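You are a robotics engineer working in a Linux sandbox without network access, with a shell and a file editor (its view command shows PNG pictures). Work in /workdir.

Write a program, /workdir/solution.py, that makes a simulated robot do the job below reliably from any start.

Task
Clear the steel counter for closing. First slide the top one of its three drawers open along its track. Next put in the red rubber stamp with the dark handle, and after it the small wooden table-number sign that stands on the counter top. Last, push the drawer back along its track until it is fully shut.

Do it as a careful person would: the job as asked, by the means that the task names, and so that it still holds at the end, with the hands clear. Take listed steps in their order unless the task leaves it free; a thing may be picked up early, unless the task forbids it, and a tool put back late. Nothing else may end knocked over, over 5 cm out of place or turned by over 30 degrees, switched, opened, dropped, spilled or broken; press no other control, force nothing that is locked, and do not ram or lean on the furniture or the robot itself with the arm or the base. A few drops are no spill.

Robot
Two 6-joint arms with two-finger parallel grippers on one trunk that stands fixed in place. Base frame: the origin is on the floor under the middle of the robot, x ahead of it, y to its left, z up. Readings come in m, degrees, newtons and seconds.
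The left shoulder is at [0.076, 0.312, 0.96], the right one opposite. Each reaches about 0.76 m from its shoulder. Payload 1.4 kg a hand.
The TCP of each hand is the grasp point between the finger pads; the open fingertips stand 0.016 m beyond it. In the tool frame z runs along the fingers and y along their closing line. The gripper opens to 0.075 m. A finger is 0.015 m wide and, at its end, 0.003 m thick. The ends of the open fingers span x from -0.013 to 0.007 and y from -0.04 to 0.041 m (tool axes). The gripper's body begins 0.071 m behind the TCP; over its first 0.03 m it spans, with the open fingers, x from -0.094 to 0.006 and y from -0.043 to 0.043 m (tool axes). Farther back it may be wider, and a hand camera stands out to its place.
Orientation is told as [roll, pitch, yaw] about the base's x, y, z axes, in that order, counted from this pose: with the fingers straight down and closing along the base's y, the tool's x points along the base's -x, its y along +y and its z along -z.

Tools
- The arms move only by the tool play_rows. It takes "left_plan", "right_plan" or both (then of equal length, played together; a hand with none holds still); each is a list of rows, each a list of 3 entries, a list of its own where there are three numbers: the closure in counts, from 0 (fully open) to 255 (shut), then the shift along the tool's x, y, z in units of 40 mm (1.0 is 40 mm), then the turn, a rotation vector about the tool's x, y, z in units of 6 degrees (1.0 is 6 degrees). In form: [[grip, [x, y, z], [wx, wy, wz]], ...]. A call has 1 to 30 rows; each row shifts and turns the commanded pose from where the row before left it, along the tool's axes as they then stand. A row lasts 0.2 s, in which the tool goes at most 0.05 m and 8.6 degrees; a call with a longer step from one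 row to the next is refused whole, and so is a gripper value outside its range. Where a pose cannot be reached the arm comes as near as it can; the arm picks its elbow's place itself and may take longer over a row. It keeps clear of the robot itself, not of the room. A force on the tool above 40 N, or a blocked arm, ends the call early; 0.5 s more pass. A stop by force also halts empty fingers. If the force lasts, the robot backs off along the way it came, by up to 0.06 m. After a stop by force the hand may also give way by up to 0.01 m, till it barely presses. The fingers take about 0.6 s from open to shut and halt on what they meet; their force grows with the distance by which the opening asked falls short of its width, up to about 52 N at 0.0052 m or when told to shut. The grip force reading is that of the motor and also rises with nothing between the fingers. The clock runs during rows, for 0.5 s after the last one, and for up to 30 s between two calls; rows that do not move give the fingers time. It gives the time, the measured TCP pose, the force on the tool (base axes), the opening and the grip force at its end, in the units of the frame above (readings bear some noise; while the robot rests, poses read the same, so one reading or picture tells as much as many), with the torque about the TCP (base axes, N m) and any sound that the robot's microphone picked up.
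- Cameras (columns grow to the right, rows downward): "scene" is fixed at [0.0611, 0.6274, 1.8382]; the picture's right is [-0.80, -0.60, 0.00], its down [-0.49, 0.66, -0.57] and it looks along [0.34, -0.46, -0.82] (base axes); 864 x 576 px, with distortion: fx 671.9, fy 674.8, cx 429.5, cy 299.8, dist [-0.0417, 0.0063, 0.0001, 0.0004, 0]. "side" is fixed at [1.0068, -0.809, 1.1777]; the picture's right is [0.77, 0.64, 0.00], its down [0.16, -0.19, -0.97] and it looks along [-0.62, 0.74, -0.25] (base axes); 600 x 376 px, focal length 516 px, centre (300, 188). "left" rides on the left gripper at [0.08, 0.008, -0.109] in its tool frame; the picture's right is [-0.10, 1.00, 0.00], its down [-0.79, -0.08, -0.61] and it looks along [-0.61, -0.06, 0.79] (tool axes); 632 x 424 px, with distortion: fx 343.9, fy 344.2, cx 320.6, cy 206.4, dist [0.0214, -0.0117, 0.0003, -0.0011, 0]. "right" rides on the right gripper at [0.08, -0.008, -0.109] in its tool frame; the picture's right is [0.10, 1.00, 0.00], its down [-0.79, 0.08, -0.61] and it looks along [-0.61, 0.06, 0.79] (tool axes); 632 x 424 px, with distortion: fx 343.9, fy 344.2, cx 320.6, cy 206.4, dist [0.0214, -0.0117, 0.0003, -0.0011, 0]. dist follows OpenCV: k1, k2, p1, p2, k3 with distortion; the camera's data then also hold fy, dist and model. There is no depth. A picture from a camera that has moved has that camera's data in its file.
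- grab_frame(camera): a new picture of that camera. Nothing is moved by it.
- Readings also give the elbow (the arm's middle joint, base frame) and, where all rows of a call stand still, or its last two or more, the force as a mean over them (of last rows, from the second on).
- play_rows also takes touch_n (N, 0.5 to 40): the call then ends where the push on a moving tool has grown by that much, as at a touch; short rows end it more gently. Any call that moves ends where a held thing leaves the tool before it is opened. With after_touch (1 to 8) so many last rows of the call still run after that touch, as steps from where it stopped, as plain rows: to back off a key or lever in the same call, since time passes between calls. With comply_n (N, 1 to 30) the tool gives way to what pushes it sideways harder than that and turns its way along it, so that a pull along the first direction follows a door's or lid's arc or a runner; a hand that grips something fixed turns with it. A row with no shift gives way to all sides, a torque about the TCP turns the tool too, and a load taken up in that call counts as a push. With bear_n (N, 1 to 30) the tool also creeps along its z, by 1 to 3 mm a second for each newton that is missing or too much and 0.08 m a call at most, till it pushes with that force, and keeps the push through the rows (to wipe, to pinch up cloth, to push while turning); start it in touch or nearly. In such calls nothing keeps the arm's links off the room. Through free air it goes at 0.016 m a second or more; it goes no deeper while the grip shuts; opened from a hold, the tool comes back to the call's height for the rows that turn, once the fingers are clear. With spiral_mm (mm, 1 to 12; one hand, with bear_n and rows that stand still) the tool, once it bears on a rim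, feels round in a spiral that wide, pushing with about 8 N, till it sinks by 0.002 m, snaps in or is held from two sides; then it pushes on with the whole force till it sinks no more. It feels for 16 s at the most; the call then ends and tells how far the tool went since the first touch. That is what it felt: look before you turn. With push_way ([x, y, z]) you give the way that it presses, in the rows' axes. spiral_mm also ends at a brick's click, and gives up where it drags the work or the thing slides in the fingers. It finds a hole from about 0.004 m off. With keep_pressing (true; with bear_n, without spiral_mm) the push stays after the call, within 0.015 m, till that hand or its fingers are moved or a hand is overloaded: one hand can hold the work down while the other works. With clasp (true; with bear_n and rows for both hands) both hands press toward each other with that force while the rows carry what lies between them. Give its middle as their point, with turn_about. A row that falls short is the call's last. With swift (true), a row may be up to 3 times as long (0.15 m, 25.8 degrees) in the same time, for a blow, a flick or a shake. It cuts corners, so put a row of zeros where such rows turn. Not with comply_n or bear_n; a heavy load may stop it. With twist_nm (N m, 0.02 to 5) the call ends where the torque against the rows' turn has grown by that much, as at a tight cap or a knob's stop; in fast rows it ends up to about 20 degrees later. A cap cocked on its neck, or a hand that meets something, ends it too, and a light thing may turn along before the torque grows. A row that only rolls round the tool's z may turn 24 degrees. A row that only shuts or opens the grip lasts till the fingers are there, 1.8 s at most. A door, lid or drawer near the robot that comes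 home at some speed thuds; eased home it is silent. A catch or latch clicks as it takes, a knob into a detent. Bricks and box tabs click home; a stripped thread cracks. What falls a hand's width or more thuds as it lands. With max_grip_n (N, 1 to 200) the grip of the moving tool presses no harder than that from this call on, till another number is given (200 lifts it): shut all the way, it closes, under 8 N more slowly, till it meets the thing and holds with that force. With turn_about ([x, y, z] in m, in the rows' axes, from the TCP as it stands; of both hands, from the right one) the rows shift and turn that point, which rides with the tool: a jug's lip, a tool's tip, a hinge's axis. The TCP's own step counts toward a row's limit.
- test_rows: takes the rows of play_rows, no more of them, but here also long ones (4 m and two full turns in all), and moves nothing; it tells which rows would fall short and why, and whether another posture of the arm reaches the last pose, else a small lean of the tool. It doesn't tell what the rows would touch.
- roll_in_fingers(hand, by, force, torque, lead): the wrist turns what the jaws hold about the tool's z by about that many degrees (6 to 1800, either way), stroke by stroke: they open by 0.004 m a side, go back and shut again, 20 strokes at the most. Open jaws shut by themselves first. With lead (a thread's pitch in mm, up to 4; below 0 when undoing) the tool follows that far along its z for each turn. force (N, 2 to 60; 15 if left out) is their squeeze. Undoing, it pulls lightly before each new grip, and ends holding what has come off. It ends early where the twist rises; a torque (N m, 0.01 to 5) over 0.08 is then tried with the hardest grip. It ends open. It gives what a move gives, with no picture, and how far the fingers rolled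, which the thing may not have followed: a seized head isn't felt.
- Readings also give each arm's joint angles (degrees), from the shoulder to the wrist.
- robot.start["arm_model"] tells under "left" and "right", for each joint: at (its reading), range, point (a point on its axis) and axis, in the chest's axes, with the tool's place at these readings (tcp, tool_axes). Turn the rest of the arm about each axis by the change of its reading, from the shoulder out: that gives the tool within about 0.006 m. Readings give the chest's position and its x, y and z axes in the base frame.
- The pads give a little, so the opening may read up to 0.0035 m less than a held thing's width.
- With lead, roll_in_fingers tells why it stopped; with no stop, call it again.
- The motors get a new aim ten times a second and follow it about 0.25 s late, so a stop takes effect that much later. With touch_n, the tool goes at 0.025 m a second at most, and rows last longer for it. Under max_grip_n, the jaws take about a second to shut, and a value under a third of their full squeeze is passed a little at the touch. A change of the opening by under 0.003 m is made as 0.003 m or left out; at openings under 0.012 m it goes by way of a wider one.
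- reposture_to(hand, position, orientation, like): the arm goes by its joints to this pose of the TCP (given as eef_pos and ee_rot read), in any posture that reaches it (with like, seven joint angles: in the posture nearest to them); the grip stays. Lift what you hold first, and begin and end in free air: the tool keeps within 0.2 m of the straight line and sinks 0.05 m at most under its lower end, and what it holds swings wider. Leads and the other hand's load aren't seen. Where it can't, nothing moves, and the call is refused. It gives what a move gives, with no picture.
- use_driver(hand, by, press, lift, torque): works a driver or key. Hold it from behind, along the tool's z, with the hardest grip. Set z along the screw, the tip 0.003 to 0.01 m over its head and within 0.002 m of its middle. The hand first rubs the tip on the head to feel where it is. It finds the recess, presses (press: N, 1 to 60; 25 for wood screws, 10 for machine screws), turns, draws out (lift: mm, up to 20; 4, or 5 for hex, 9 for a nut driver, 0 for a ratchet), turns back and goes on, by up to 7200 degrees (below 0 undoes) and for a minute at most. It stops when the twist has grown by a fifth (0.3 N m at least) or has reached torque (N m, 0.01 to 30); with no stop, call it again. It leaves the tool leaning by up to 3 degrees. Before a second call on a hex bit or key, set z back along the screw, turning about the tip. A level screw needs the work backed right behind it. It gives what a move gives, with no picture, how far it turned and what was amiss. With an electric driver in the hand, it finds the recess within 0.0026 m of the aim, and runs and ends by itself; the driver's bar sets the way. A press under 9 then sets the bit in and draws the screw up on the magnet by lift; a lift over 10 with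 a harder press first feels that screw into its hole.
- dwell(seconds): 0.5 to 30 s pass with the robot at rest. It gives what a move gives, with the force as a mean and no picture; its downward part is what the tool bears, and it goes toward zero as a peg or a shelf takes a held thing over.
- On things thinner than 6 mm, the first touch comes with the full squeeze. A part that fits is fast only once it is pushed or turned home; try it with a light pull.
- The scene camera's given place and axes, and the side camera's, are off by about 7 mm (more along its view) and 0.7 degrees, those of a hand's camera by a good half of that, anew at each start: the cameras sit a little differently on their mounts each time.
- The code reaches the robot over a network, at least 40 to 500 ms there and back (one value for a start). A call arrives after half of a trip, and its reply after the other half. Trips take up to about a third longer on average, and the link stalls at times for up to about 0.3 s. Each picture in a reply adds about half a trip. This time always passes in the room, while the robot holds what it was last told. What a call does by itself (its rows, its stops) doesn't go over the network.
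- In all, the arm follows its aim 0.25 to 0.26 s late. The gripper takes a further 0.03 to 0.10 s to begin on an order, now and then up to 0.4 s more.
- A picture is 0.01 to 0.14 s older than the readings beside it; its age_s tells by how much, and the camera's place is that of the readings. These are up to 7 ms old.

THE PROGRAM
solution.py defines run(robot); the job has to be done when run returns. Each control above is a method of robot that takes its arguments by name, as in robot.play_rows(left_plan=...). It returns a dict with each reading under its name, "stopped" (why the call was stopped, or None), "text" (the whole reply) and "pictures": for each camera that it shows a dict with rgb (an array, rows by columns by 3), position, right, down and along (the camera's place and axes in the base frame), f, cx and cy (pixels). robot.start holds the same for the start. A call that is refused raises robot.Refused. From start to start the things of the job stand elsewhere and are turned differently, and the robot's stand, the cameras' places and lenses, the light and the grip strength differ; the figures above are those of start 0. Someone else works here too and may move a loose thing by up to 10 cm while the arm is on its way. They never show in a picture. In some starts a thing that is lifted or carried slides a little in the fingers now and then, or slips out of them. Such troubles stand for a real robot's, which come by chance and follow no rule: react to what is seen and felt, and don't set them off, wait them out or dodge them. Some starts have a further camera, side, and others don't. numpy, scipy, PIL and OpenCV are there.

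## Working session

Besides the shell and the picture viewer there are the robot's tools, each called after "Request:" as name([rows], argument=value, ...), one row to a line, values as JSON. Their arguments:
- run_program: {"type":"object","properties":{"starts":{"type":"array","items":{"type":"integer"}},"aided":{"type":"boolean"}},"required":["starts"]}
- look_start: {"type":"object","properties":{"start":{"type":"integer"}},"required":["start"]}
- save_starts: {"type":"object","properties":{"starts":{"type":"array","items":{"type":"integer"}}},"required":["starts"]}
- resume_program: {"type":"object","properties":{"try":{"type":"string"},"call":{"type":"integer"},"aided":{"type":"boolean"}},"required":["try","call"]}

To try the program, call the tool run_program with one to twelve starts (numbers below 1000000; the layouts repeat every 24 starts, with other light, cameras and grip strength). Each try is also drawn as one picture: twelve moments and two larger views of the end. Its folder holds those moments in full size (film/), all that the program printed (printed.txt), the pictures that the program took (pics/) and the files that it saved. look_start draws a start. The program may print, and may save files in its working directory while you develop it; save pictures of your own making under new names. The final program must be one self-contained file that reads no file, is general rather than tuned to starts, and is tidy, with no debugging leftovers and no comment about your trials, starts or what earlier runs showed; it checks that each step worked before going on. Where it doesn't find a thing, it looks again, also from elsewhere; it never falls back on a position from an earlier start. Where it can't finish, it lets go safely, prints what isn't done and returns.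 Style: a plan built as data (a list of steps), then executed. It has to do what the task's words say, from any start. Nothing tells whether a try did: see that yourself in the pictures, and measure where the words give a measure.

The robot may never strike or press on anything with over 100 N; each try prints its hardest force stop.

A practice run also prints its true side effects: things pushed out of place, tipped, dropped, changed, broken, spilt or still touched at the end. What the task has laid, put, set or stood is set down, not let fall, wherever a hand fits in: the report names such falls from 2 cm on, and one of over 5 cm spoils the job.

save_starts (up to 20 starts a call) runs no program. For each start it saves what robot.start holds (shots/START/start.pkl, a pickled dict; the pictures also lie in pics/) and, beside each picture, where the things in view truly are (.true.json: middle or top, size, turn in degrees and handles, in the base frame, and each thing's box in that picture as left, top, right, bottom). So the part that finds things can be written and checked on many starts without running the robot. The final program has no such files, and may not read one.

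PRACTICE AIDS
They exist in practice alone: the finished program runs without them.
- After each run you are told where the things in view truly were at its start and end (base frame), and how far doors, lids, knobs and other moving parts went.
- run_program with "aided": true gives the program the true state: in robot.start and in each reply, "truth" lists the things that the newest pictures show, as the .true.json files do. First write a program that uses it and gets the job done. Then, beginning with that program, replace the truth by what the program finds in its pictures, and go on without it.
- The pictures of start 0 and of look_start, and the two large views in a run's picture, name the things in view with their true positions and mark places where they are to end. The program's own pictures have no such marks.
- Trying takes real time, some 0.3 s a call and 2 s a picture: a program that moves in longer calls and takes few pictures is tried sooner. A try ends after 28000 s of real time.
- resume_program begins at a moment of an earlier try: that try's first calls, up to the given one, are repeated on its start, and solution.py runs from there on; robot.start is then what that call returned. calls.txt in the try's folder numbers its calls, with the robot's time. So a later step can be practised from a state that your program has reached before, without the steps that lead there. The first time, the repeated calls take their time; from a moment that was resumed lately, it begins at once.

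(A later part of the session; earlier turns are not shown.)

```bash
cd /workdir; cat > summ.py <<'E'
import pickle, json, glob, numpy as np
for i in range(40):
    s=pickle.load(open(f'shots/{i}/start.pkl','rb'))
    th={}
    for f in glob.glob(f'shots/{i}/pics/*.true.json'):
        for t in json.load(open(f))['things']:
            th.setdefault(t['name'],t)
    d=th.get('top counter drawer'); a=th.get('paid stamp'); b=th.get('table number')
    print(i,list(s['pictures']), 'H',d['handles'],d['centre'],d['axis'],d['shut_open'])
    print('    stamp',a['centre'],a['size'],a['yaw'],a['foot_top_z'],' sign',b['centre'],b['size'],b['yaw'], [n for n in th if n not in('top counter drawer','paid stamp','table number')])
    print('    L',s['left_eef_pos'],s['left_ee_rot'],'R',s['right_eef_pos'],s['right_ee_rot'],'chest',s['chest position'],'cam',s['pictures']['scene']['position'],s['pictures']['scene']['along'],s['pictures']['scene']['f'])
E
python3 summ.py
```

```text
0 ['scene', 'right', 'left', 'side'] H [[0.551, 0.083, 0.795]] [0.551, 0.343, 0.744] [0.0, -1.0, 0.0] [0.0, 0.46]
    stamp [0.587, 0.273, 0.916] [0.048, 0.03, 0.072] 39.0 [0.88, 0.952]  sign [0.503, 0.256, 0.921] [0.064, 0.05, 0.083] -12.0 ['dish cloth']
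    L [0.2365, 0.4637, 1.0346] [0.7, 0.1, 0.3] R [0.3961, -0.303, 0.8842] [-0.4, 0.2, 0.0] chest [-0.0001, 0.0, 0.96] cam [0.0611 0.6274 1.8382] [ 0.3415 -0.4597 -0.8198] 671.9
1 ['scene', 'right', 'left', 'side'] H [[0.551, 0.083, 0.795]] [0.551, 0.343, 0.744] [0.0, -1.0, 0.0] [0.0, 0.46]
    stamp [0.455, 0.244, 0.916] [0.048, 0.03, 0.072] -100.0 [0.88, 0.952]  sign [0.555, 0.216, 0.921] [0.064, 0.05, 0.083] 160.0 ['dish cloth']
    L [0.2368, 0.4626, 1.0343] [0.4, 0.0, 0.3] R [0.397, -0.2993, 0.8844] [-0.3, 0.0, 0.6] chest [-0.0, 0.0, 0.9601] cam [ 0.1381 -0.7711  2.031 ] [ 0.2235  0.5786 -0.7844] 698.0
2 ['scene', 'right', 'left', 'side'] H [[0.601, 0.133, 0.795]] [0.601, 0.393, 0.744] [0.0, -1.0, 0.0] [0.0, 0.46]
    stamp [0.638, 0.2, 0.916] [0.048, 0.03, 0.072] -117.0 [0.88, 0.952]  sign [0.391, 0.265, 0.921] [0.064, 0.05, 0.083] -102.0 ['dish cloth']
    L [0.2954, 0.3772, 0.8846] [-0.1, -0.7, -0.6] R [0.3969, -0.3026, 0.8844] [-0.3, 0.0, 0.0] chest [0.0001, -0.0001, 0.96] cam [ 0.2653 -0.5442  1.7868] [ 0.1594  0.5788 -0.7998] 521.7
3 ['scene', 'right', 'left', 'side'] H [[0.551, 0.083, 0.795]] [0.551, 0.343, 0.744] [0.0, -1.0, 0.0] [0.0, 0.46]
    stamp [0.539, 0.281, 0.916] [0.048, 0.03, 0.072] 153.0 [0.88, 0.952]  sign [0.43, 0.236, 0.921] [0.064, 0.05, 0.083] 154.0 ['dish cloth', 'middle counter drawer']
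    L [0.2912, 0.3778, 0.8849] [0.3, 0.2, -0.5] R [0.3974, -0.3026, 0.8847] [-0.3, -0.1, 0.0] chest [-0.0, 0.0001, 0.9599] cam [0.1754 0.8153 1.7755] [ 0.258  -0.6199 -0.741 ] 747.4
4 ['scene', 'right', 'left', 'side'] H [[0.551, 0.083, 0.795]] [0.551, 0.343, 0.744] [0.0, -1.0, 0.0] [0.0, 0.46]
    stamp [0.455, 0.24, 0.916] [0.048, 0.03, 0.072] -92.0 [0.88, 0.952]  sign [0.398, 0.144, 0.921] [0.064, 0.05, 0.083] -94.0 ['dish cloth']
    L [0.2379, 0.4614, 1.0342] [-0.1, -0.3, 0.3] R [0.3982, -0.3001, 0.8841] [-0.4, -0.3, 0.5] chest [0.0, -0.0, 0.9599] cam [ 0.2826 -0.5983  1.769 ] [ 0.1159  0.5901 -0.799 ] 514.8
5 ['scene', 'right', 'left', 'side'] H [[0.601, 0.133, 0.795]] [0.601, 0.393, 0.744] [0.0, -1.0, 0.0] [0.0, 0.46]
    stamp [0.557, 0.276, 0.916] [0.048, 0.03, 0.072] 178.0 [0.88, 0.952]  sign [0.452, 0.351, 0.921] [0.064, 0.05, 0.083] 94.0 ['dish cloth']
    L [0.2415, 0.6015, 0.8876] [0.8, 0.2, 0.2] R [0.3971, -0.3017, 0.8847] [0.0, 0.1, 0.0] chest [0.0001, 0.0, 0.96] cam [ 0.4413 -0.6976  1.645 ] [ 0.0072  0.7292 -0.6843] 569.9
6 ['scene', 'right', 'left', 'side'] H [[0.551, 0.083, 0.795]] [0.551, 0.343, 0.744] [0.0, -1.0, 0.0] [0.0, 0.46]
    stamp [0.459, 0.264, 0.916] [0.048, 0.03, 0.072] -168.0 [0.88, 0.952]  sign [0.421, 0.168, 0.921] [0.064, 0.05, 0.083] -130.0 ['dish cloth', 'middle counter drawer']
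    L [0.2904, 0.3764, 0.8864] [0.1, 0.5, -0.5] R [0.3979, -0.2981, 0.8847] [0.2, -0.2, 0.6] chest [0.0002, -0.0001, 0.9601] cam [0.2211 0.7416 1.8487] [ 0.1988 -0.5745 -0.794 ] 729.2
7 ['scene', 'right', 'left', 'side'] H [[0.601, 0.133, 0.795]] [0.601, 0.393, 0.744] [0.0, -1.0, 0.0] [0.0, 0.46]
    stamp [0.486, 0.19, 0.916] [0.048, 0.03, 0.072] 73.0 [0.88, 0.952]  sign [0.482, 0.295, 0.921] [0.064, 0.05, 0.083] -70.0 ['dish cloth']
    L [0.2539, 0.5939, 0.887] [0.8, 0.2, 0.2] R [0.3941, -0.3024, 0.8844] [-0.3, 0.7, 0.0] chest [0.0, -0.0001, 0.96] cam [0.476  0.8875 1.8073] [-0.0326 -0.6606 -0.75  ] 757.9
8 ['scene', 'right', 'left', 'side'] H [[0.551, 0.083, 0.795]] [0.551, 0.343, 0.744] [0.0, -1.0, 0.0] [0.0, 0.46]
    stamp [0.503, 0.154, 0.916] [0.048, 0.03, 0.072] 41.0 [0.88, 0.952]  sign [0.425, 0.22, 0.921] [0.064, 0.05, 0.083] -165.0 ['dish cloth']
    L [0.238, 0.461, 1.0342] [-0.1, -0.4, 0.3] R [0.394, -0.2988, 0.8844] [0.0, 0.7, 0.5] chest [-0.0001, -0.0001, 0.9601] cam [ 0.2785 -0.725   1.616 ] [ 0.1435  0.7306 -0.6676] 568.6
9 ['scene', 'right', 'left', 'side'] H [[0.551, 0.083, 0.795]] [0.551, 0.343, 0.744] [0.0, -1.0, 0.0] [0.0, 0.46]
    stamp [0.493, 0.16, 0.916] [0.048, 0.03, 0.072] 125.0 [0.88, 0.952]  sign [0.405, 0.138, 0.921] [0.064, 0.05, 0.083] -140.0 ['dish cloth', 'middle counter drawer']
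    L [0.2897, 0.3762, 0.8907] [-0.1, 0.7, -0.6] R [0.3987, -0.3028, 0.8847] [-0.4, -0.5, 0.0] chest [-0.0001, 0.0001, 0.96] cam [ 0.1237 -0.6345  2.1406] [ 0.2276  0.4763 -0.8493] 686.1
10 ['scene', 'right', 'left', 'side'] H [[0.519, 0.023, 0.795]] [0.703, 0.206, 0.744] [-0.71, -0.71, 0.0] [0.0, 0.46]
    stamp [0.588, 0.12, 0.916] [0.048, 0.03, 0.072] 116.0 [0.88, 0.952]  sign [0.53, 0.231, 0.921] [0.064, 0.05, 0.083] -22.0 []
    L [0.3068, 0.2979, 0.8844] [-0.3, -0.3, -0.5] R [0.3963, -0.3004, 0.8844] [-0.4, 0.2, 0.4] chest [-0.0001, 0.0001, 0.96] cam [ 0.9756 -0.5938  1.7441] [-0.525   0.5442 -0.6545] 725.2
11 ['scene', 'right', 'left', 'side'] H [[0.601, 0.233, 0.795]] [0.601, 0.493, 0.744] [0.0, -1.0, 0.0] [0.0, 0.46]
    stamp [0.599, 0.323, 0.916] [0.048, 0.03, 0.072] -29.0 [0.88, 0.952]  sign [0.4, 0.405, 0.921] [0.064, 0.05, 0.083] 140.0 ['dish cloth']
    L [0.2042, 0.6155, 0.8857] [-0.2, -0.2, 0.3] R [0.3977, -0.3024, 0.8829] [-0.3, -0.1, 0.1] chest [-0.0001, 0.0001, 0.96] cam [ 0.6001 -0.9416  1.8123] [-0.1242  0.777  -0.6171] 757.9
12 ['scene', 'right', 'left', 'side'] H [[0.551, 0.183, 0.795]] [0.551, 0.443, 0.744] [0.0, -1.0, 0.0] [0.0, 0.46]
    stamp [0.542, 0.248, 0.916] [0.048, 0.03, 0.072] -138.0 [0.88, 0.952]  sign [0.369, 0.446, 0.921] [0.064, 0.05, 0.083] -70.0 ['dish cloth']
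    L [0.2367, 0.4625, 1.0344] [0.4, 0.1, 0.2] R [0.398, -0.3023, 0.8847] [-0.2, -0.3, -0.1] chest [0.0001, -0.0001, 0.9602] cam [ 0.588  -1.349   1.9873] [-0.1102  0.8106 -0.5751] 757.9
13 ['scene', 'right', 'left', 'side'] H [[0.551, 0.083, 0.795]] [0.551, 0.343, 0.744] [0.0, -1.0, 0.0] [0.0, 0.46]
    stamp [0.545, 0.265, 0.916] [0.048, 0.03, 0.072] 94.0 [0.88, 0.952]  sign [0.452, 0.212, 0.921] [0.064, 0.05, 0.083] -140.0 ['dish cloth']
    L [0.2382, 0.4613, 1.0344] [0.0, -0.5, 0.3] R [0.3974, -0.3005, 0.8831] [0.3, -0.1, -0.1] chest [0.0001, 0.0, 0.96] cam [ 0.1261 -0.8169  1.9897] [ 0.2349  0.6122 -0.755 ] 714.4
14 ['scene', 'right', 'left', 'side'] H [[0.519, -0.119, 0.795]] [0.703, 0.065, 0.744] [-0.71, -0.71, 0.0] [0.0, 0.46]
    stamp [0.455, 0.052, 0.916] [0.048, 0.03, 0.072] 65.0 [0.88, 0.952]  sign [0.488, 0.146, 0.921] [0.064, 0.05, 0.083] 141.0 []
    L [0.3967, 0.3029, 0.8854] [0.4, 0.0, 0.1] R [0.3966, -0.3031, 0.8846] [-0.4, 0.0, -0.1] chest [-0.0001, -0.0001, 0.9599] cam [ 0.6157 -0.992   1.5872] [-0.2594  0.7828 -0.5657] 732.4
15 ['scene', 'right', 'left', 'side'] H [[0.551, 0.083, 0.795]] [0.551, 0.343, 0.744] [0.0, -1.0, 0.0] [0.0, 0.46]
    stamp [0.523, 0.334, 0.916] [0.048, 0.03, 0.072] -58.0 [0.88, 0.952]  sign [0.35, 0.301, 0.921] [0.064, 0.05, 0.083] 104.0 ['dish cloth']
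    L [0.2358, 0.4623, 1.034] [0.3, 0.3, 0.4] R [0.3969, -0.2999, 0.8845] [-0.4, 0.0, 0.5] chest [-0.0, 0.0001, 0.9601] cam [ 0.2354 -0.5197  1.8568] [ 0.1358  0.4983 -0.8563] 496.5
16 ['scene', 'right', 'left', 'side'] H [[0.448, -0.26, 0.795]] [0.632, -0.077, 0.744] [-0.71, -0.71, 0.0] [0.0, 0.46]
    stamp [0.518, -0.008, 0.916] [0.048, 0.03, 0.072] -42.0 [0.88, 0.952]  sign [0.445, -0.048, 0.921] [0.064, 0.05, 0.083] 151.0 ['dish cloth']
    L [0.3973, 0.3007, 0.8857] [-0.3, -0.1, -0.1] R [0.3972, -0.3024, 0.8847] [-0.4, -0.1, 0.1] chest [0.0001, 0.0001, 0.96] cam [1.0109 0.6101 2.0715] [-0.4532 -0.5154 -0.7273] 757.9
17 ['scene', 'right', 'left', 'side'] H [[0.551, 0.083, 0.795]] [0.551, 0.343, 0.744] [0.0, -1.0, 0.0] [0.0, 0.46]
    stamp [0.451, 0.141, 0.916] [0.048, 0.03, 0.072] -161.0 [0.88, 0.952]  sign [0.463, 0.236, 0.921] [0.064, 0.05, 0.083] 101.0 ['dish cloth']
    L [0.2378, 0.4641, 1.0346] [0.8, -0.3, 0.2] R [0.3978, -0.2998, 0.8841] [-0.4, -0.2, 0.5] chest [-0.0, -0.0, 0.9601] cam [ 0.3362 -0.7016  1.6484] [ 0.0872  0.7072 -0.7016] 549.5
18 ['scene', 'right', 'left', 'side'] H [[0.551, 0.183, 0.795]] [0.551, 0.443, 0.744] [0.0, -1.0, 0.0] [0.0, 0.46]
    stamp [0.529, 0.395, 0.916] [0.048, 0.03, 0.072] 84.0 [0.88, 0.952]  sign [0.396, 0.288, 0.921] [0.064, 0.05, 0.083] 68.0 ['dish cloth', 'middle counter drawer']
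    L [0.2885, 0.3771, 0.8949] [0.2, 0.9, -0.3] R [0.3984, -0.3014, 0.8847] [-0.4, -0.3, 0.2] chest [-0.0, -0.0, 0.9601] cam [ 0.2947 -0.6214  1.6846] [ 0.1079  0.6838 -0.7216] 538.6
19 ['scene', 'right', 'left', 'side'] H [[0.601, 0.133, 0.795]] [0.601, 0.393, 0.744] [0.0, -1.0, 0.0] [0.0, 0.46]
    stamp [0.518, 0.205, 0.916] [0.048, 0.03, 0.072] -51.0 [0.88, 0.952]  sign [0.55, 0.363, 0.921] [0.064, 0.05, 0.083] -35.0 ['dish cloth']
    L [0.249, 0.597, 0.8879] [0.7, 0.1, 0.2] R [0.3986, -0.3, 0.8846] [0.7, -0.4, 0.0] chest [-0.0, -0.0001, 0.9598] cam [ 0.3499 -0.6782  2.1204] [ 0.0946  0.5362 -0.8388] 669.6
20 ['scene', 'right', 'left', 'side'] H [[0.601, 0.133, 0.795]] [0.601, 0.393, 0.744] [0.0, -1.0, 0.0] [0.0, 0.46]
    stamp [0.563, 0.333, 0.916] [0.048, 0.03, 0.072] 44.0 [0.88, 0.952]  sign [0.443, 0.33, 0.921] [0.064, 0.05, 0.083] 143.0 ['dish cloth']
    L [0.2392, 0.6019, 0.8868] [0.4, -0.3, 0.2] R [0.398, -0.3026, 0.8849] [-0.4, -0.2, 0.0] chest [-0.0, 0.0, 0.9601] cam [ 0.2702 -0.5023  1.8128] [ 0.1786  0.5291 -0.8296] 499.4
21 ['scene', 'right', 'left', 'side'] H [[0.601, 0.133, 0.795]] [0.601, 0.393, 0.744] [0.0, -1.0, 0.0] [0.0, 0.46]
    stamp [0.584, 0.286, 0.916] [0.048, 0.03, 0.072] 133.0 [0.88, 0.952]  sign [0.426, 0.348, 0.921] [0.064, 0.05, 0.083] -150.0 ['dish cloth']
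    L [0.2421, 0.596, 0.8884] [0.3, -0.4, 0.2] R [0.3975, -0.3022, 0.8846] [-0.2, -0.1, 0.1] chest [-0.0002, 0.0001, 0.9602] cam [ 0.4149 -0.5914  1.768 ] [ 0.0151  0.6128 -0.7901] 526.1
22 ['scene', 'right', 'left', 'side'] H [[0.519, 0.023, 0.795]] [0.703, 0.206, 0.744] [-0.71, -0.71, 0.0] [0.0, 0.46]
    stamp [0.472, 0.158, 0.916] [0.048, 0.03, 0.072] -84.0 [0.88, 0.952]  sign [0.513, 0.283, 0.921] [0.064, 0.05, 0.083] -46.0 []
    L [0.3084, 0.301, 0.885] [0.2, -0.7, -0.2] R [0.3972, -0.3, 0.8846] [-0.4, -0.1, 0.5] chest [-0.0, -0.0, 0.96] cam [ 0.1582 -0.7979  2.1489] [ 0.1316  0.5573 -0.8198] 757.9
23 ['scene', 'right', 'left', 'side'] H [[0.551, 0.083, 0.795]] [0.551, 0.343, 0.744] [0.0, -1.0, 0.0] [0.0, 0.46]
    stamp [0.47, 0.307, 0.916] [0.048, 0.03, 0.072] -166.0 [0.88, 0.952]  sign [0.399, 0.19, 0.921] [0.064, 0.05, 0.083] 77.0 ['dish cloth', 'middle counter drawer']
    L [0.291, 0.3772, 0.8861] [0.2, 0.3, -0.4] R [0.3978, -0.2976, 0.8845] [0.4, -0.2, 0.5] chest [-0.0001, 0.0002, 0.96] cam [ 0.4859 -0.7396  2.1291] [-0.0761  0.5426 -0.8366] 726.3
24 ['scene', 'right', 'left', 'side'] H [[0.551, 0.083, 0.795]] [0.551, 0.343, 0.744] [0.0, -1.0, 0.0] [0.0, 0.46]
    stamp [0.587, 0.273, 0.916] [0.048, 0.03, 0.072] 39.0 [0.88, 0.952]  sign [0.503, 0.256, 0.921] [0.064, 0.05, 0.083] -12.0 ['dish cloth', 'middle counter drawer']
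    L [0.2937, 0.3765, 0.8853] [-0.2, -0.4, -0.5] R [0.3968, -0.3004, 0.8849] [0.4, 0.1, 0.0] chest [-0.0001, -0.0001, 0.9601] cam [ 0.2919 -0.6955  1.6299] [ 0.168   0.6972 -0.6969] 541.0
25 ['scene', 'right', 'left', 'side'] H [[0.551, 0.083, 0.795]] [0.551, 0.343, 0.744] [0.0, -1.0, 0.0] [0.0, 0.46]
    stamp [0.455, 0.244, 0.916] [0.048, 0.03, 0.072] -100.0 [0.88, 0.952]  sign [0.555, 0.216, 0.921] [0.064, 0.05, 0.083] 160.0 ['dish cloth']
    L [0.2376, 0.4616, 1.0343] [0.0, -0.2, 0.3] R [0.3971, -0.3026, 0.8844] [-0.3, 0.0, 0.0] chest [-0.0001, -0.0001, 0.96] cam [-0.0599 -1.1882  2.1163] [ 0.2795  0.7054 -0.6514] 757.9
26 ['scene', 'right', 'left', 'side'] H [[0.601, 0.133, 0.795]] [0.601, 0.393, 0.744] [0.0, -1.0, 0.0] [0.0, 0.46]
    stamp [0.638, 0.2, 0.916] [0.048, 0.03, 0.072] -117.0 [0.88, 0.952]  sign [0.391, 0.265, 0.921] [0.064, 0.05, 0.083] -102.0 ['dish cloth']
    L [0.2945, 0.3788, 0.8847] [0.5, -0.6, -0.6] R [0.3968, -0.3028, 0.8843] [-0.3, 0.1, 0.0] chest [0.0, -0.0001, 0.96] cam [ 0.2713 -1.2431  2.1549] [ 0.08    0.7449 -0.6624] 757.9
27 ['scene', 'right', 'left', 'side'] H [[0.551, 0.083, 0.795]] [0.551, 0.343, 0.744] [0.0, -1.0, 0.0] [0.0, 0.46]
    stamp [0.539, 0.281, 0.916] [0.048, 0.03, 0.072] 153.0 [0.88, 0.952]  sign [0.43, 0.236, 0.921] [0.064, 0.05, 0.083] 154.0 ['dish cloth']
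    L [0.2379, 0.461, 1.0342] [-0.2, -0.3, 0.3] R [0.3974, -0.2974, 0.8846] [0.4, -0.1, 0.5] chest [0.0, 0.0, 0.9601] cam [ 0.3425 -1.093   2.3421] [ 0.0288  0.6345 -0.7724] 757.9
28 ['scene', 'right', 'left', 'side'] H [[0.551, 0.083, 0.795]] [0.551, 0.343, 0.744] [0.0, -1.0, 0.0] [0.0, 0.46]
    stamp [0.455, 0.24, 0.916] [0.048, 0.03, 0.072] -92.0 [0.88, 0.952]  sign [0.398, 0.144, 0.921] [0.064, 0.05, 0.083] -94.0 ['dish cloth']
    L [0.2365, 0.4626, 1.0344] [0.4, 0.0, 0.3] R [0.3982, -0.3015, 0.8845] [0.1, -0.2, 0.1] chest [-0.0001, 0.0001, 0.96] cam [ 0.3717 -0.5847  1.7906] [ 0.0038  0.5766 -0.817 ] 522.1
29 ['scene', 'right', 'left', 'side'] H [[0.601, 0.133, 0.795]] [0.601, 0.393, 0.744] [0.0, -1.0, 0.0] [0.0, 0.46]
    stamp [0.557, 0.276, 0.916] [0.048, 0.03, 0.072] 178.0 [0.88, 0.952]  sign [0.452, 0.351, 0.921] [0.064, 0.05, 0.083] 94.0 ['dish cloth']
    L [0.2412, 0.6011, 0.887] [0.8, 0.2, 0.2] R [0.3968, -0.2979, 0.8845] [0.3, 0.0, 0.5] chest [0.0002, 0.0001, 0.9599] cam [-0.0364  1.1075  1.9496] [ 0.3384 -0.607  -0.7191] 757.9
30 ['scene', 'right', 'left', 'side'] H [[0.551, 0.083, 0.795]] [0.551, 0.343, 0.744] [0.0, -1.0, 0.0] [0.0, 0.46]
    stamp [0.459, 0.264, 0.916] [0.048, 0.03, 0.072] -168.0 [0.88, 0.952]  sign [0.421, 0.168, 0.921] [0.064, 0.05, 0.083] -130.0 ['dish cloth', 'middle counter drawer']
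    L [0.2903, 0.3765, 0.8864] [0.1, 0.5, -0.5] R [0.3977, -0.2984, 0.8846] [0.2, -0.2, 0.6] chest [-0.0, 0.0001, 0.9602] cam [ 0.3566 -1.2036  2.2363] [ 0.0166  0.6978 -0.7161] 757.9
31 ['scene', 'right', 'left', 'side'] H [[0.601, 0.133, 0.795]] [0.601, 0.393, 0.744] [0.0, -1.0, 0.0] [0.0, 0.46]
    stamp [0.486, 0.19, 0.916] [0.048, 0.03, 0.072] 73.0 [0.88, 0.952]  sign [0.482, 0.295, 0.921] [0.064, 0.05, 0.083] -70.0 ['dish cloth']
    L [0.2536, 0.594, 0.8872] [0.8, 0.2, 0.2] R [0.395, -0.301, 0.8844] [0.1, 0.5, 0.0] chest [-0.0001, 0.0, 0.9599] cam [ 0.4865 -0.9251  1.9017] [-0.0367  0.7227 -0.6902] 757.9
32 ['scene', 'right', 'left', 'side'] H [[0.551, 0.083, 0.795]] [0.551, 0.343, 0.744] [0.0, -1.0, 0.0] [0.0, 0.46]
    stamp [0.503, 0.154, 0.916] [0.048, 0.03, 0.072] 41.0 [0.88, 0.952]  sign [0.425, 0.22, 0.921] [0.064, 0.05, 0.083] -165.0 ['dish cloth', 'middle counter drawer']
    L [0.2917, 0.3781, 0.8848] [0.4, 0.1, -0.5] R [0.394, -0.2997, 0.8844] [-0.4, 0.7, 0.5] chest [-0.0002, 0.0, 0.9599] cam [-0.0319 -0.9126  1.8271] [ 0.3555  0.69   -0.6305] 757.9
33 ['scene', 'right', 'left', 'side'] H [[0.551, 0.083, 0.795]] [0.551, 0.343, 0.744] [0.0, -1.0, 0.0] [0.0, 0.46]
    stamp [0.493, 0.16, 0.916] [0.048, 0.03, 0.072] 125.0 [0.88, 0.952]  sign [0.405, 0.138, 0.921] [0.064, 0.05, 0.083] -140.0 ['dish cloth', 'middle counter drawer']
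    L [0.2895, 0.3771, 0.8908] [0.1, 0.6, -0.4] R [0.3991, -0.2997, 0.8846] [-0.4, -0.6, 0.5] chest [-0.0001, 0.0001, 0.9599] cam [ 0.2477 -0.4631  1.8565] [ 0.1658  0.4619 -0.8713] 493.4
34 ['scene', 'right', 'left', 'side'] H [[0.519, 0.023, 0.795]] [0.703, 0.206, 0.744] [-0.71, -0.71, 0.0] [0.0, 0.46]
    stamp [0.588, 0.12, 0.916] [0.048, 0.03, 0.072] 116.0 [0.88, 0.952]  sign [0.53, 0.231, 0.921] [0.064, 0.05, 0.083] -22.0 []
    L [0.3065, 0.3009, 0.8844] [0.6, -0.3, -0.5] R [0.3964, -0.3004, 0.8843] [-0.4, 0.2, 0.4] chest [0.0001, 0.0, 0.9599] cam [ 0.2918 -0.6733  1.8079] [ 0.0296  0.632  -0.7744] 710.3
35 ['scene', 'right', 'left', 'side'] H [[0.601, 0.233, 0.795]] [0.601, 0.493, 0.744] [0.0, -1.0, 0.0] [0.0, 0.46]
    stamp [0.599, 0.323, 0.916] [0.048, 0.03, 0.072] -29.0 [0.88, 0.952]  sign [0.4, 0.405, 0.921] [0.064, 0.05, 0.083] 140.0 ['dish cloth']
    L [0.204, 0.6154, 0.8857] [-0.2, -0.2, 0.2] R [0.3976, -0.3016, 0.8837] [-0.1, -0.2, 0.1] chest [0.0001, -0.0001, 0.96] cam [0.2746 1.3694 1.925 ] [ 0.1621 -0.7442 -0.6479] 757.9
36 ['scene', 'right', 'left', 'side'] H [[0.551, 0.183, 0.795]] [0.551, 0.443, 0.744] [0.0, -1.0, 0.0] [0.0, 0.46]
    stamp [0.542, 0.248, 0.916] [0.048, 0.03, 0.072] -138.0 [0.88, 0.952]  sign [0.369, 0.446, 0.921] [0.064, 0.05, 0.083] -70.0 ['dish cloth']
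    L [0.2366, 0.4628, 1.0343] [0.5, 0.1, 0.3] R [0.3982, -0.3026, 0.8844] [-0.4, -0.2, -0.1] chest [0.0001, -0.0002, 0.9599] cam [0.0949 0.7753 1.871 ] [ 0.3244 -0.5103 -0.7965] 757.9
37 ['scene', 'right', 'left', 'side'] H [[0.551, 0.083, 0.795]] [0.551, 0.343, 0.744] [0.0, -1.0, 0.0] [0.0, 0.46]
    stamp [0.545, 0.265, 0.916] [0.048, 0.03, 0.072] 94.0 [0.88, 0.952]  sign [0.452, 0.212, 0.921] [0.064, 0.05, 0.083] -140.0 ['dish cloth']
    L [0.2383, 0.4617, 1.0343] [0.0, -0.5, 0.3] R [0.3973, -0.3019, 0.8835] [-0.1, -0.2, 0.0] chest [0.0002, 0.0001, 0.9599] cam [ 0.4615 -0.9552  1.9108] [-0.0495  0.7117 -0.7008] 756.4
38 ['scene', 'right', 'left', 'side'] H [[0.519, -0.119, 0.795]] [0.703, 0.065, 0.744] [-0.71, -0.71, 0.0] [0.0, 0.46]
    stamp [0.455, 0.052, 0.916] [0.048, 0.03, 0.072] 65.0 [0.88, 0.952]  sign [0.488, 0.146, 0.921] [0.064, 0.05, 0.083] 141.0 []
    L [0.3969, 0.2971, 0.8849] [-0.4, 0.0, -0.5] R [0.3967, -0.2985, 0.8844] [0.0, 0.0, 0.5] chest [-0.0001, 0.0001, 0.9599] cam [0.109  0.5905 1.8381] [ 0.2219 -0.5291 -0.8191] 752.3
39 ['scene', 'right', 'left', 'side'] H [[0.551, 0.083, 0.795]] [0.551, 0.343, 0.744] [0.0, -1.0, 0.0] [0.0, 0.46]
    stamp [0.523, 0.334, 0.916] [0.048, 0.03, 0.072] -58.0 [0.88, 0.952]  sign [0.35, 0.301, 0.921] [0.064, 0.05, 0.083] 104.0 ['dish cloth']
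    L [0.2352, 0.4617, 1.0338] [0.1, 0.5, 0.5] R [0.3972, -0.3024, 0.8842] [-0.3, 0.0, 0.0] chest [-0.0001, 0.0, 0.9601] cam [ 0.0876 -0.9438  1.9129] [ 0.22    0.6979 -0.6816] 757.9
```

```bash
cd /workdir; mkdir -p view; cat > mont.py <<'E'
import pickle, cv2, numpy as np, sys
def mont(ims,cols,w):
    ims=[cv2.resize(i,(w,int(w*ims[0].shape[0]/ims[0].shape[1])),interpolation=cv2.INTER_AREA) for i in ims]
    while len(ims)%cols: ims.append(np.zeros_like(ims[0]))
    return np.vstack([np.hstack(ims[r:r+cols]) for r in range(0,len(ims),cols)])
if __name__=='__main__':
    for k in range(2):
        ims=[]
        for i in range(12*k,12*k+12):
            s=pickle.load(open(f'shots/{i}/start.pkl','rb'))
            im=s['pictures']['scene']['rgb'][:,:,::-1].copy()
            cv2.putText(im,str(i),(10,40),0,1.3,(0,255,255),3)
            ims.append(im)
        cv2.imwrite(f'view/scene{k}.png',mont(ims,3,640))
E
python3 mont.py
```

```text
(no output)
```

View /workdir/view/scene0.png

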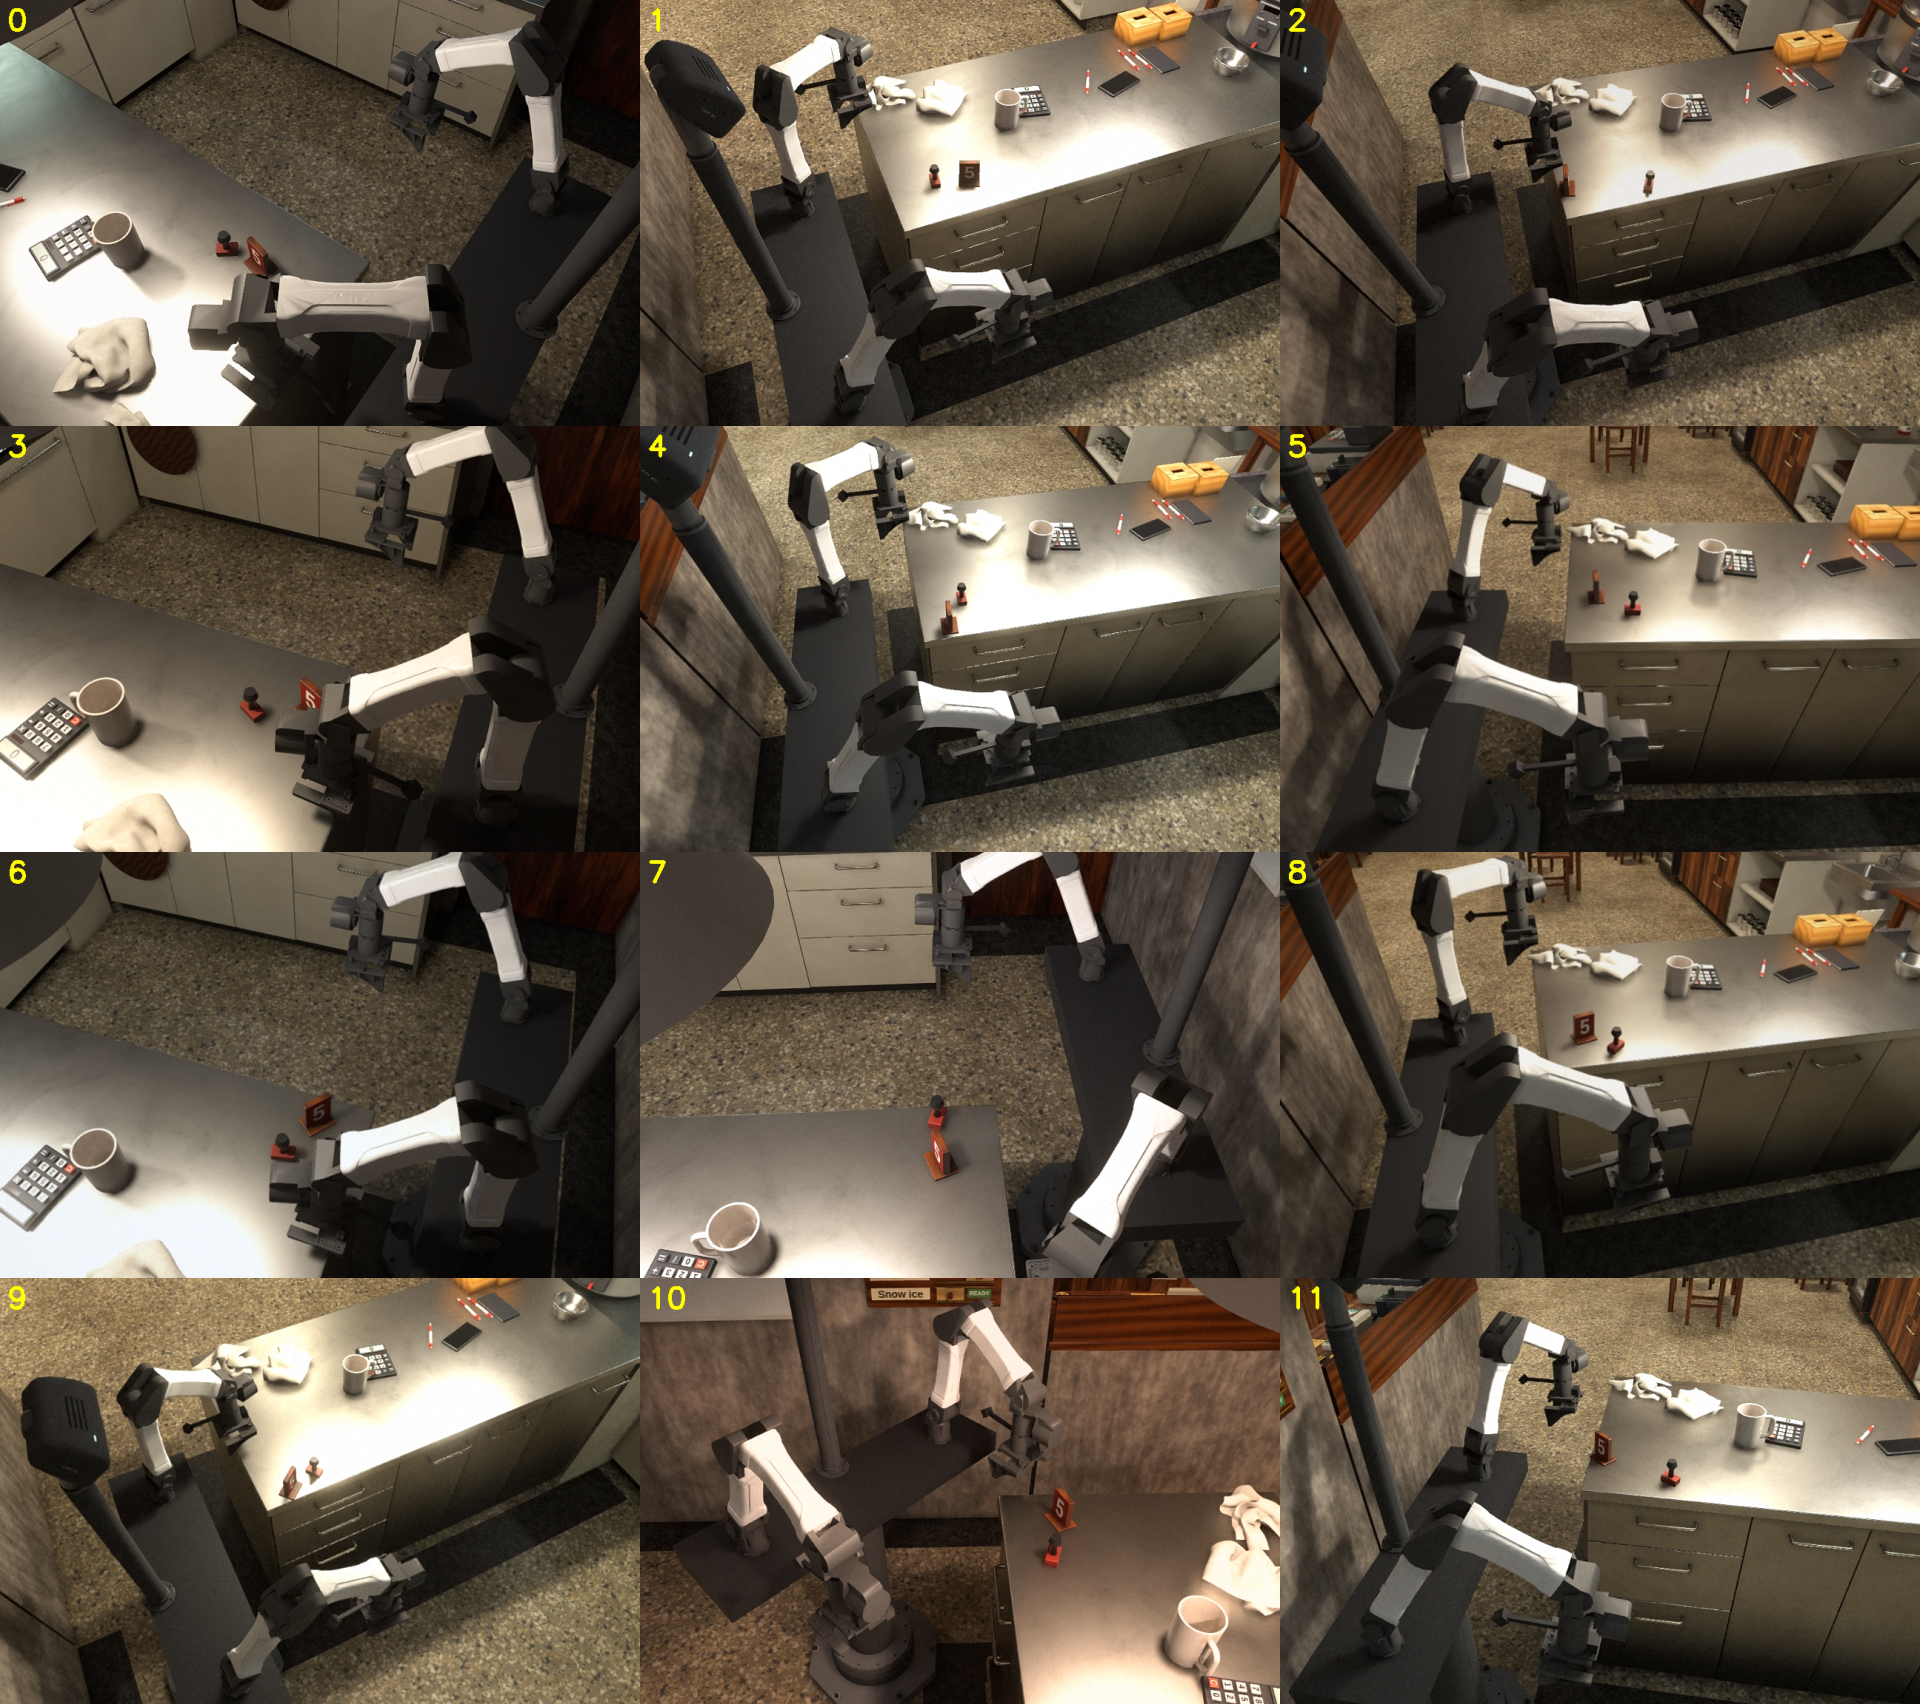

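View /workdir/view/scene1.png

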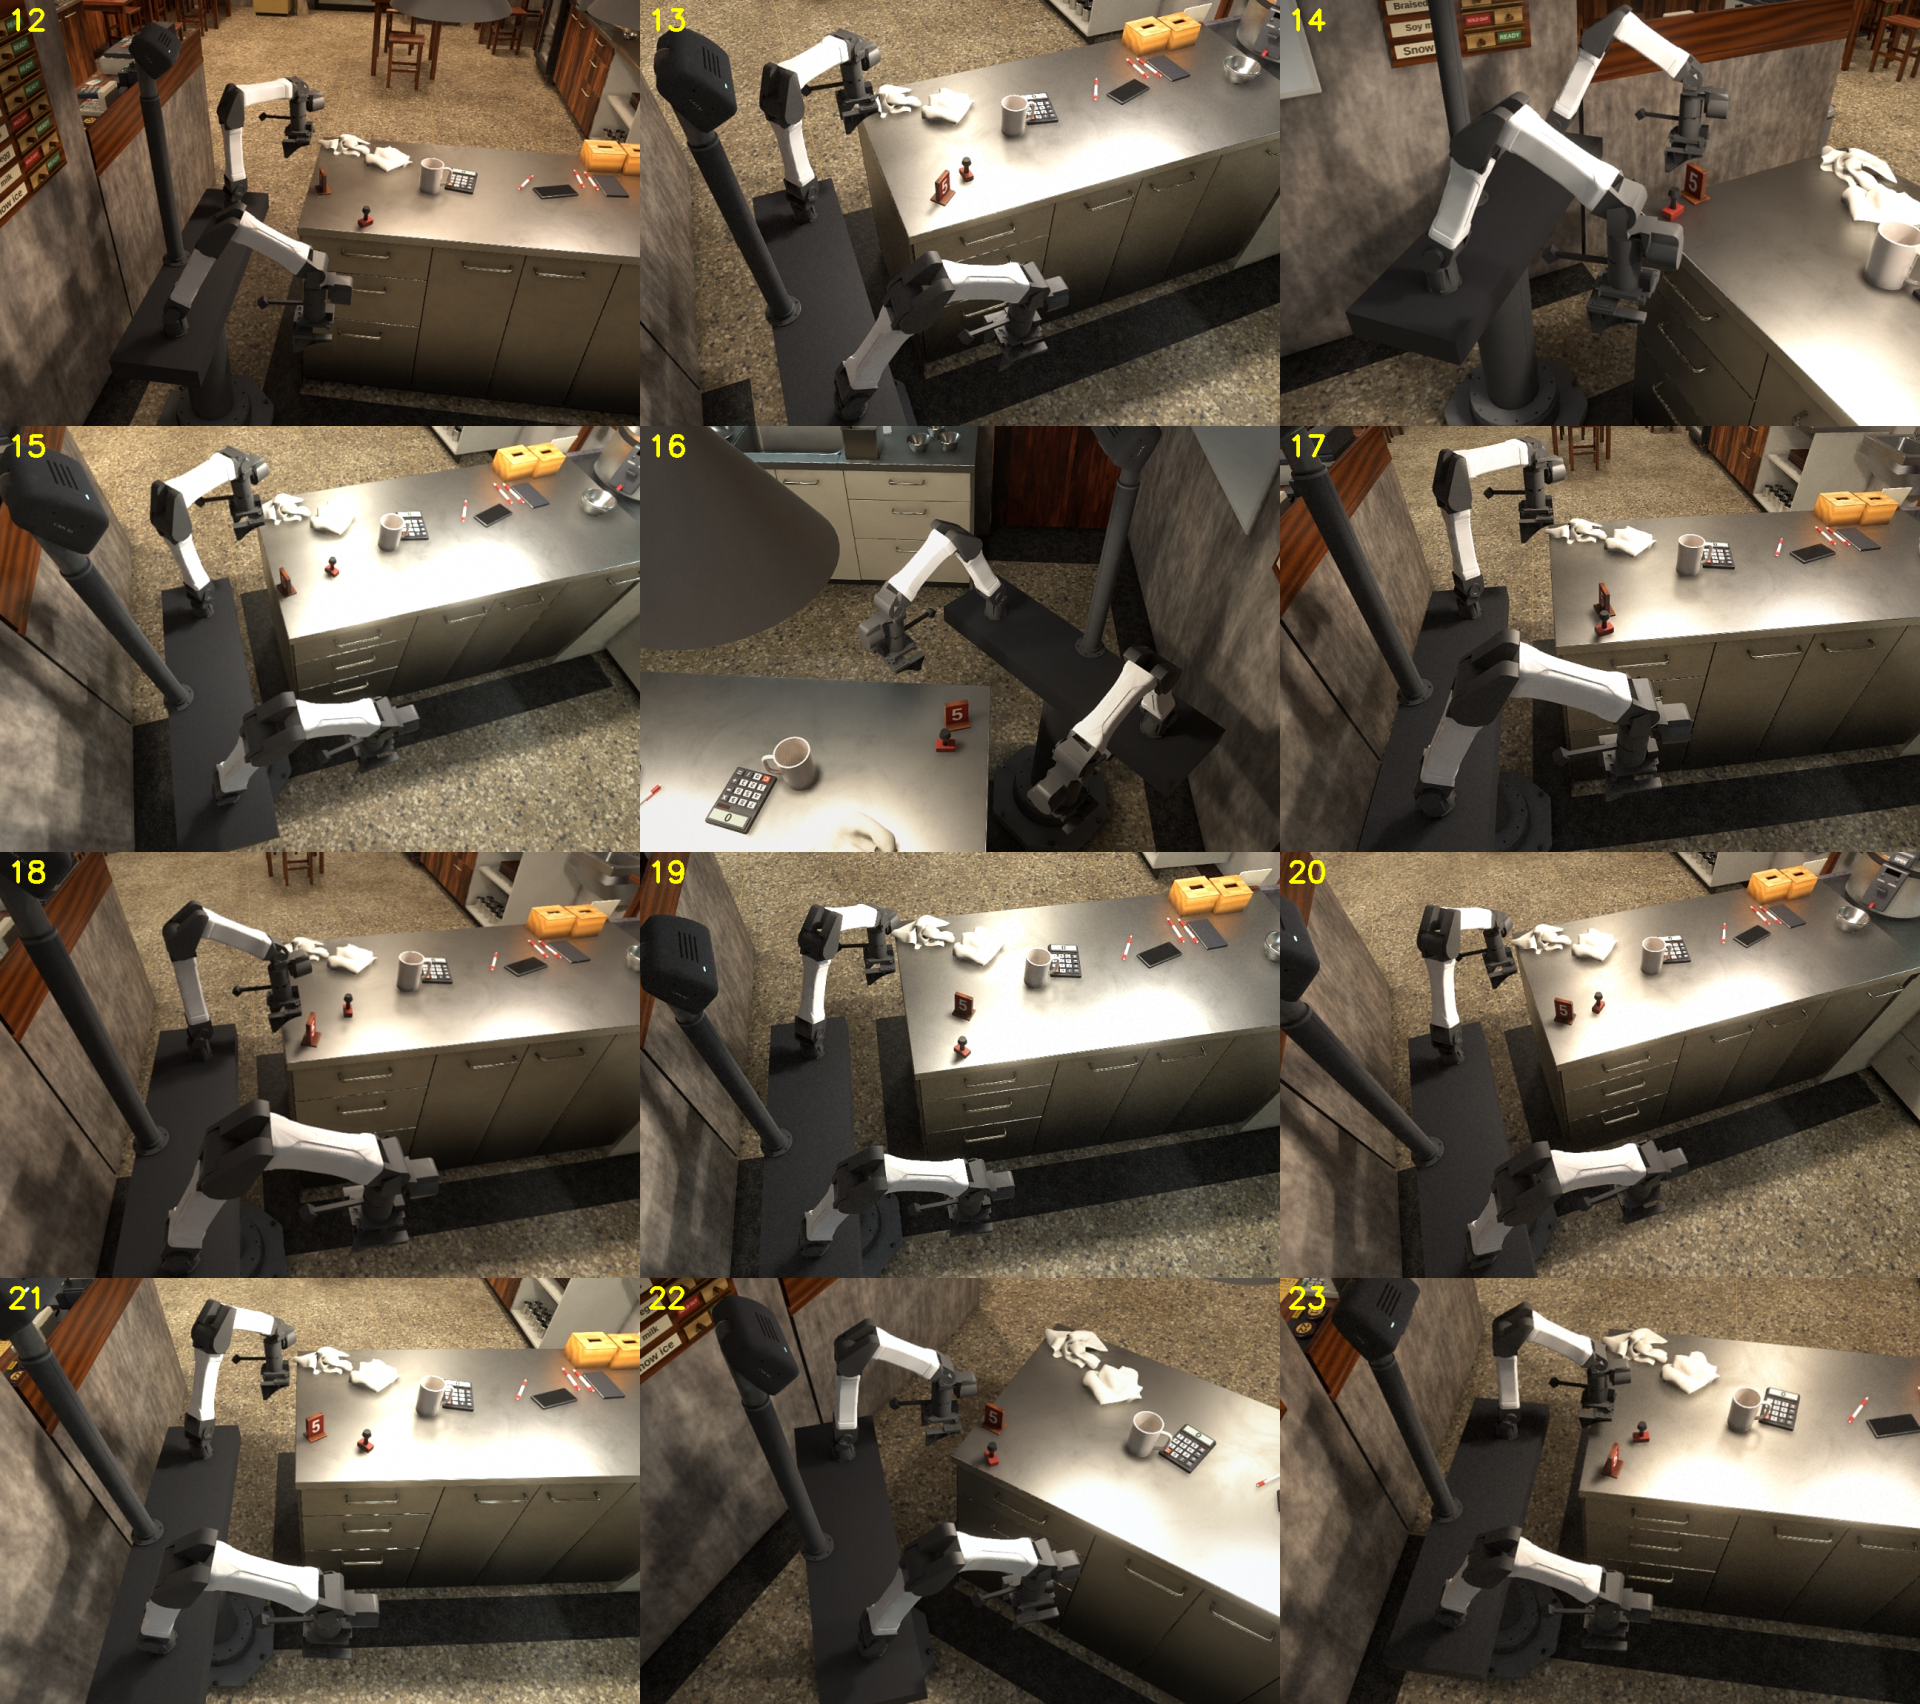

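```bash
cd /workdir; cat > m2.py <<'E'
from mont import *
for cam,sel in (('side',[0,1,2,5,10,11,12,14,16,18,22,24]),('right',[0,1,2,5,10,11,12,14,16,18,22,24]),('left',[0,1,2,5,10,11,12,14,16,18,22,24])):
    ims=[]
    for i in sel:
        s=pickle.load(open(f'shots/{i}/start.pkl','rb'))
        im=s['pictures'][cam]['rgb'][:,:,::-1].copy()
        cv2.putText(im,str(i),(10,40),0,1.3,(0,255,255),3)
        ims.append(im)
        if cam=='side': print(i,s['pictures'][cam]['position'],s['pictures'][cam]['along'],s['pictures'][cam]['f'])
    cv2.imwrite(f'view/{cam}.png',mont(ims,3,560))
E
python3 m2.py
```

```text
0 [ 1.0068 -0.809   1.1777] [-0.6226  0.7417 -0.2494] 516.5
1 [ 1.3769 -0.4093  1.2899] [-0.8736  0.3672 -0.3193] 516.5
2 [ 1.1157 -0.7149  1.187 ] [-0.6713  0.6958 -0.2553] 516.5
5 [ 1.467  -0.2656  1.3231] [-0.8993  0.2833 -0.3332] 516.5
10 [-0.2283 -1.1719  1.4496] [ 0.3938  0.8483 -0.3541] 516.5
11 [1.5599 0.1733 1.3248] [-0.953   0.0124 -0.3028] 516.5
12 [ 1.5891 -0.5742  1.4728] [-0.819   0.4472 -0.3595] 516.5
14 [ 1.096  -0.9761  1.1753] [-0.635   0.753  -0.1725] 516.5
16 [ 1.1984 -0.9282  1.1482] [-0.7615  0.6327 -0.1409] 516.5
18 [1.5203 0.4643 1.2482] [-0.9394 -0.2692 -0.2125] 516.5
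22 [ 0.7043 -1.706   1.6053] [-0.2058  0.9173 -0.3408] 516.5
24 [ 1.1673 -0.695   1.217 ] [-0.7374  0.6177 -0.2732] 516.5
```

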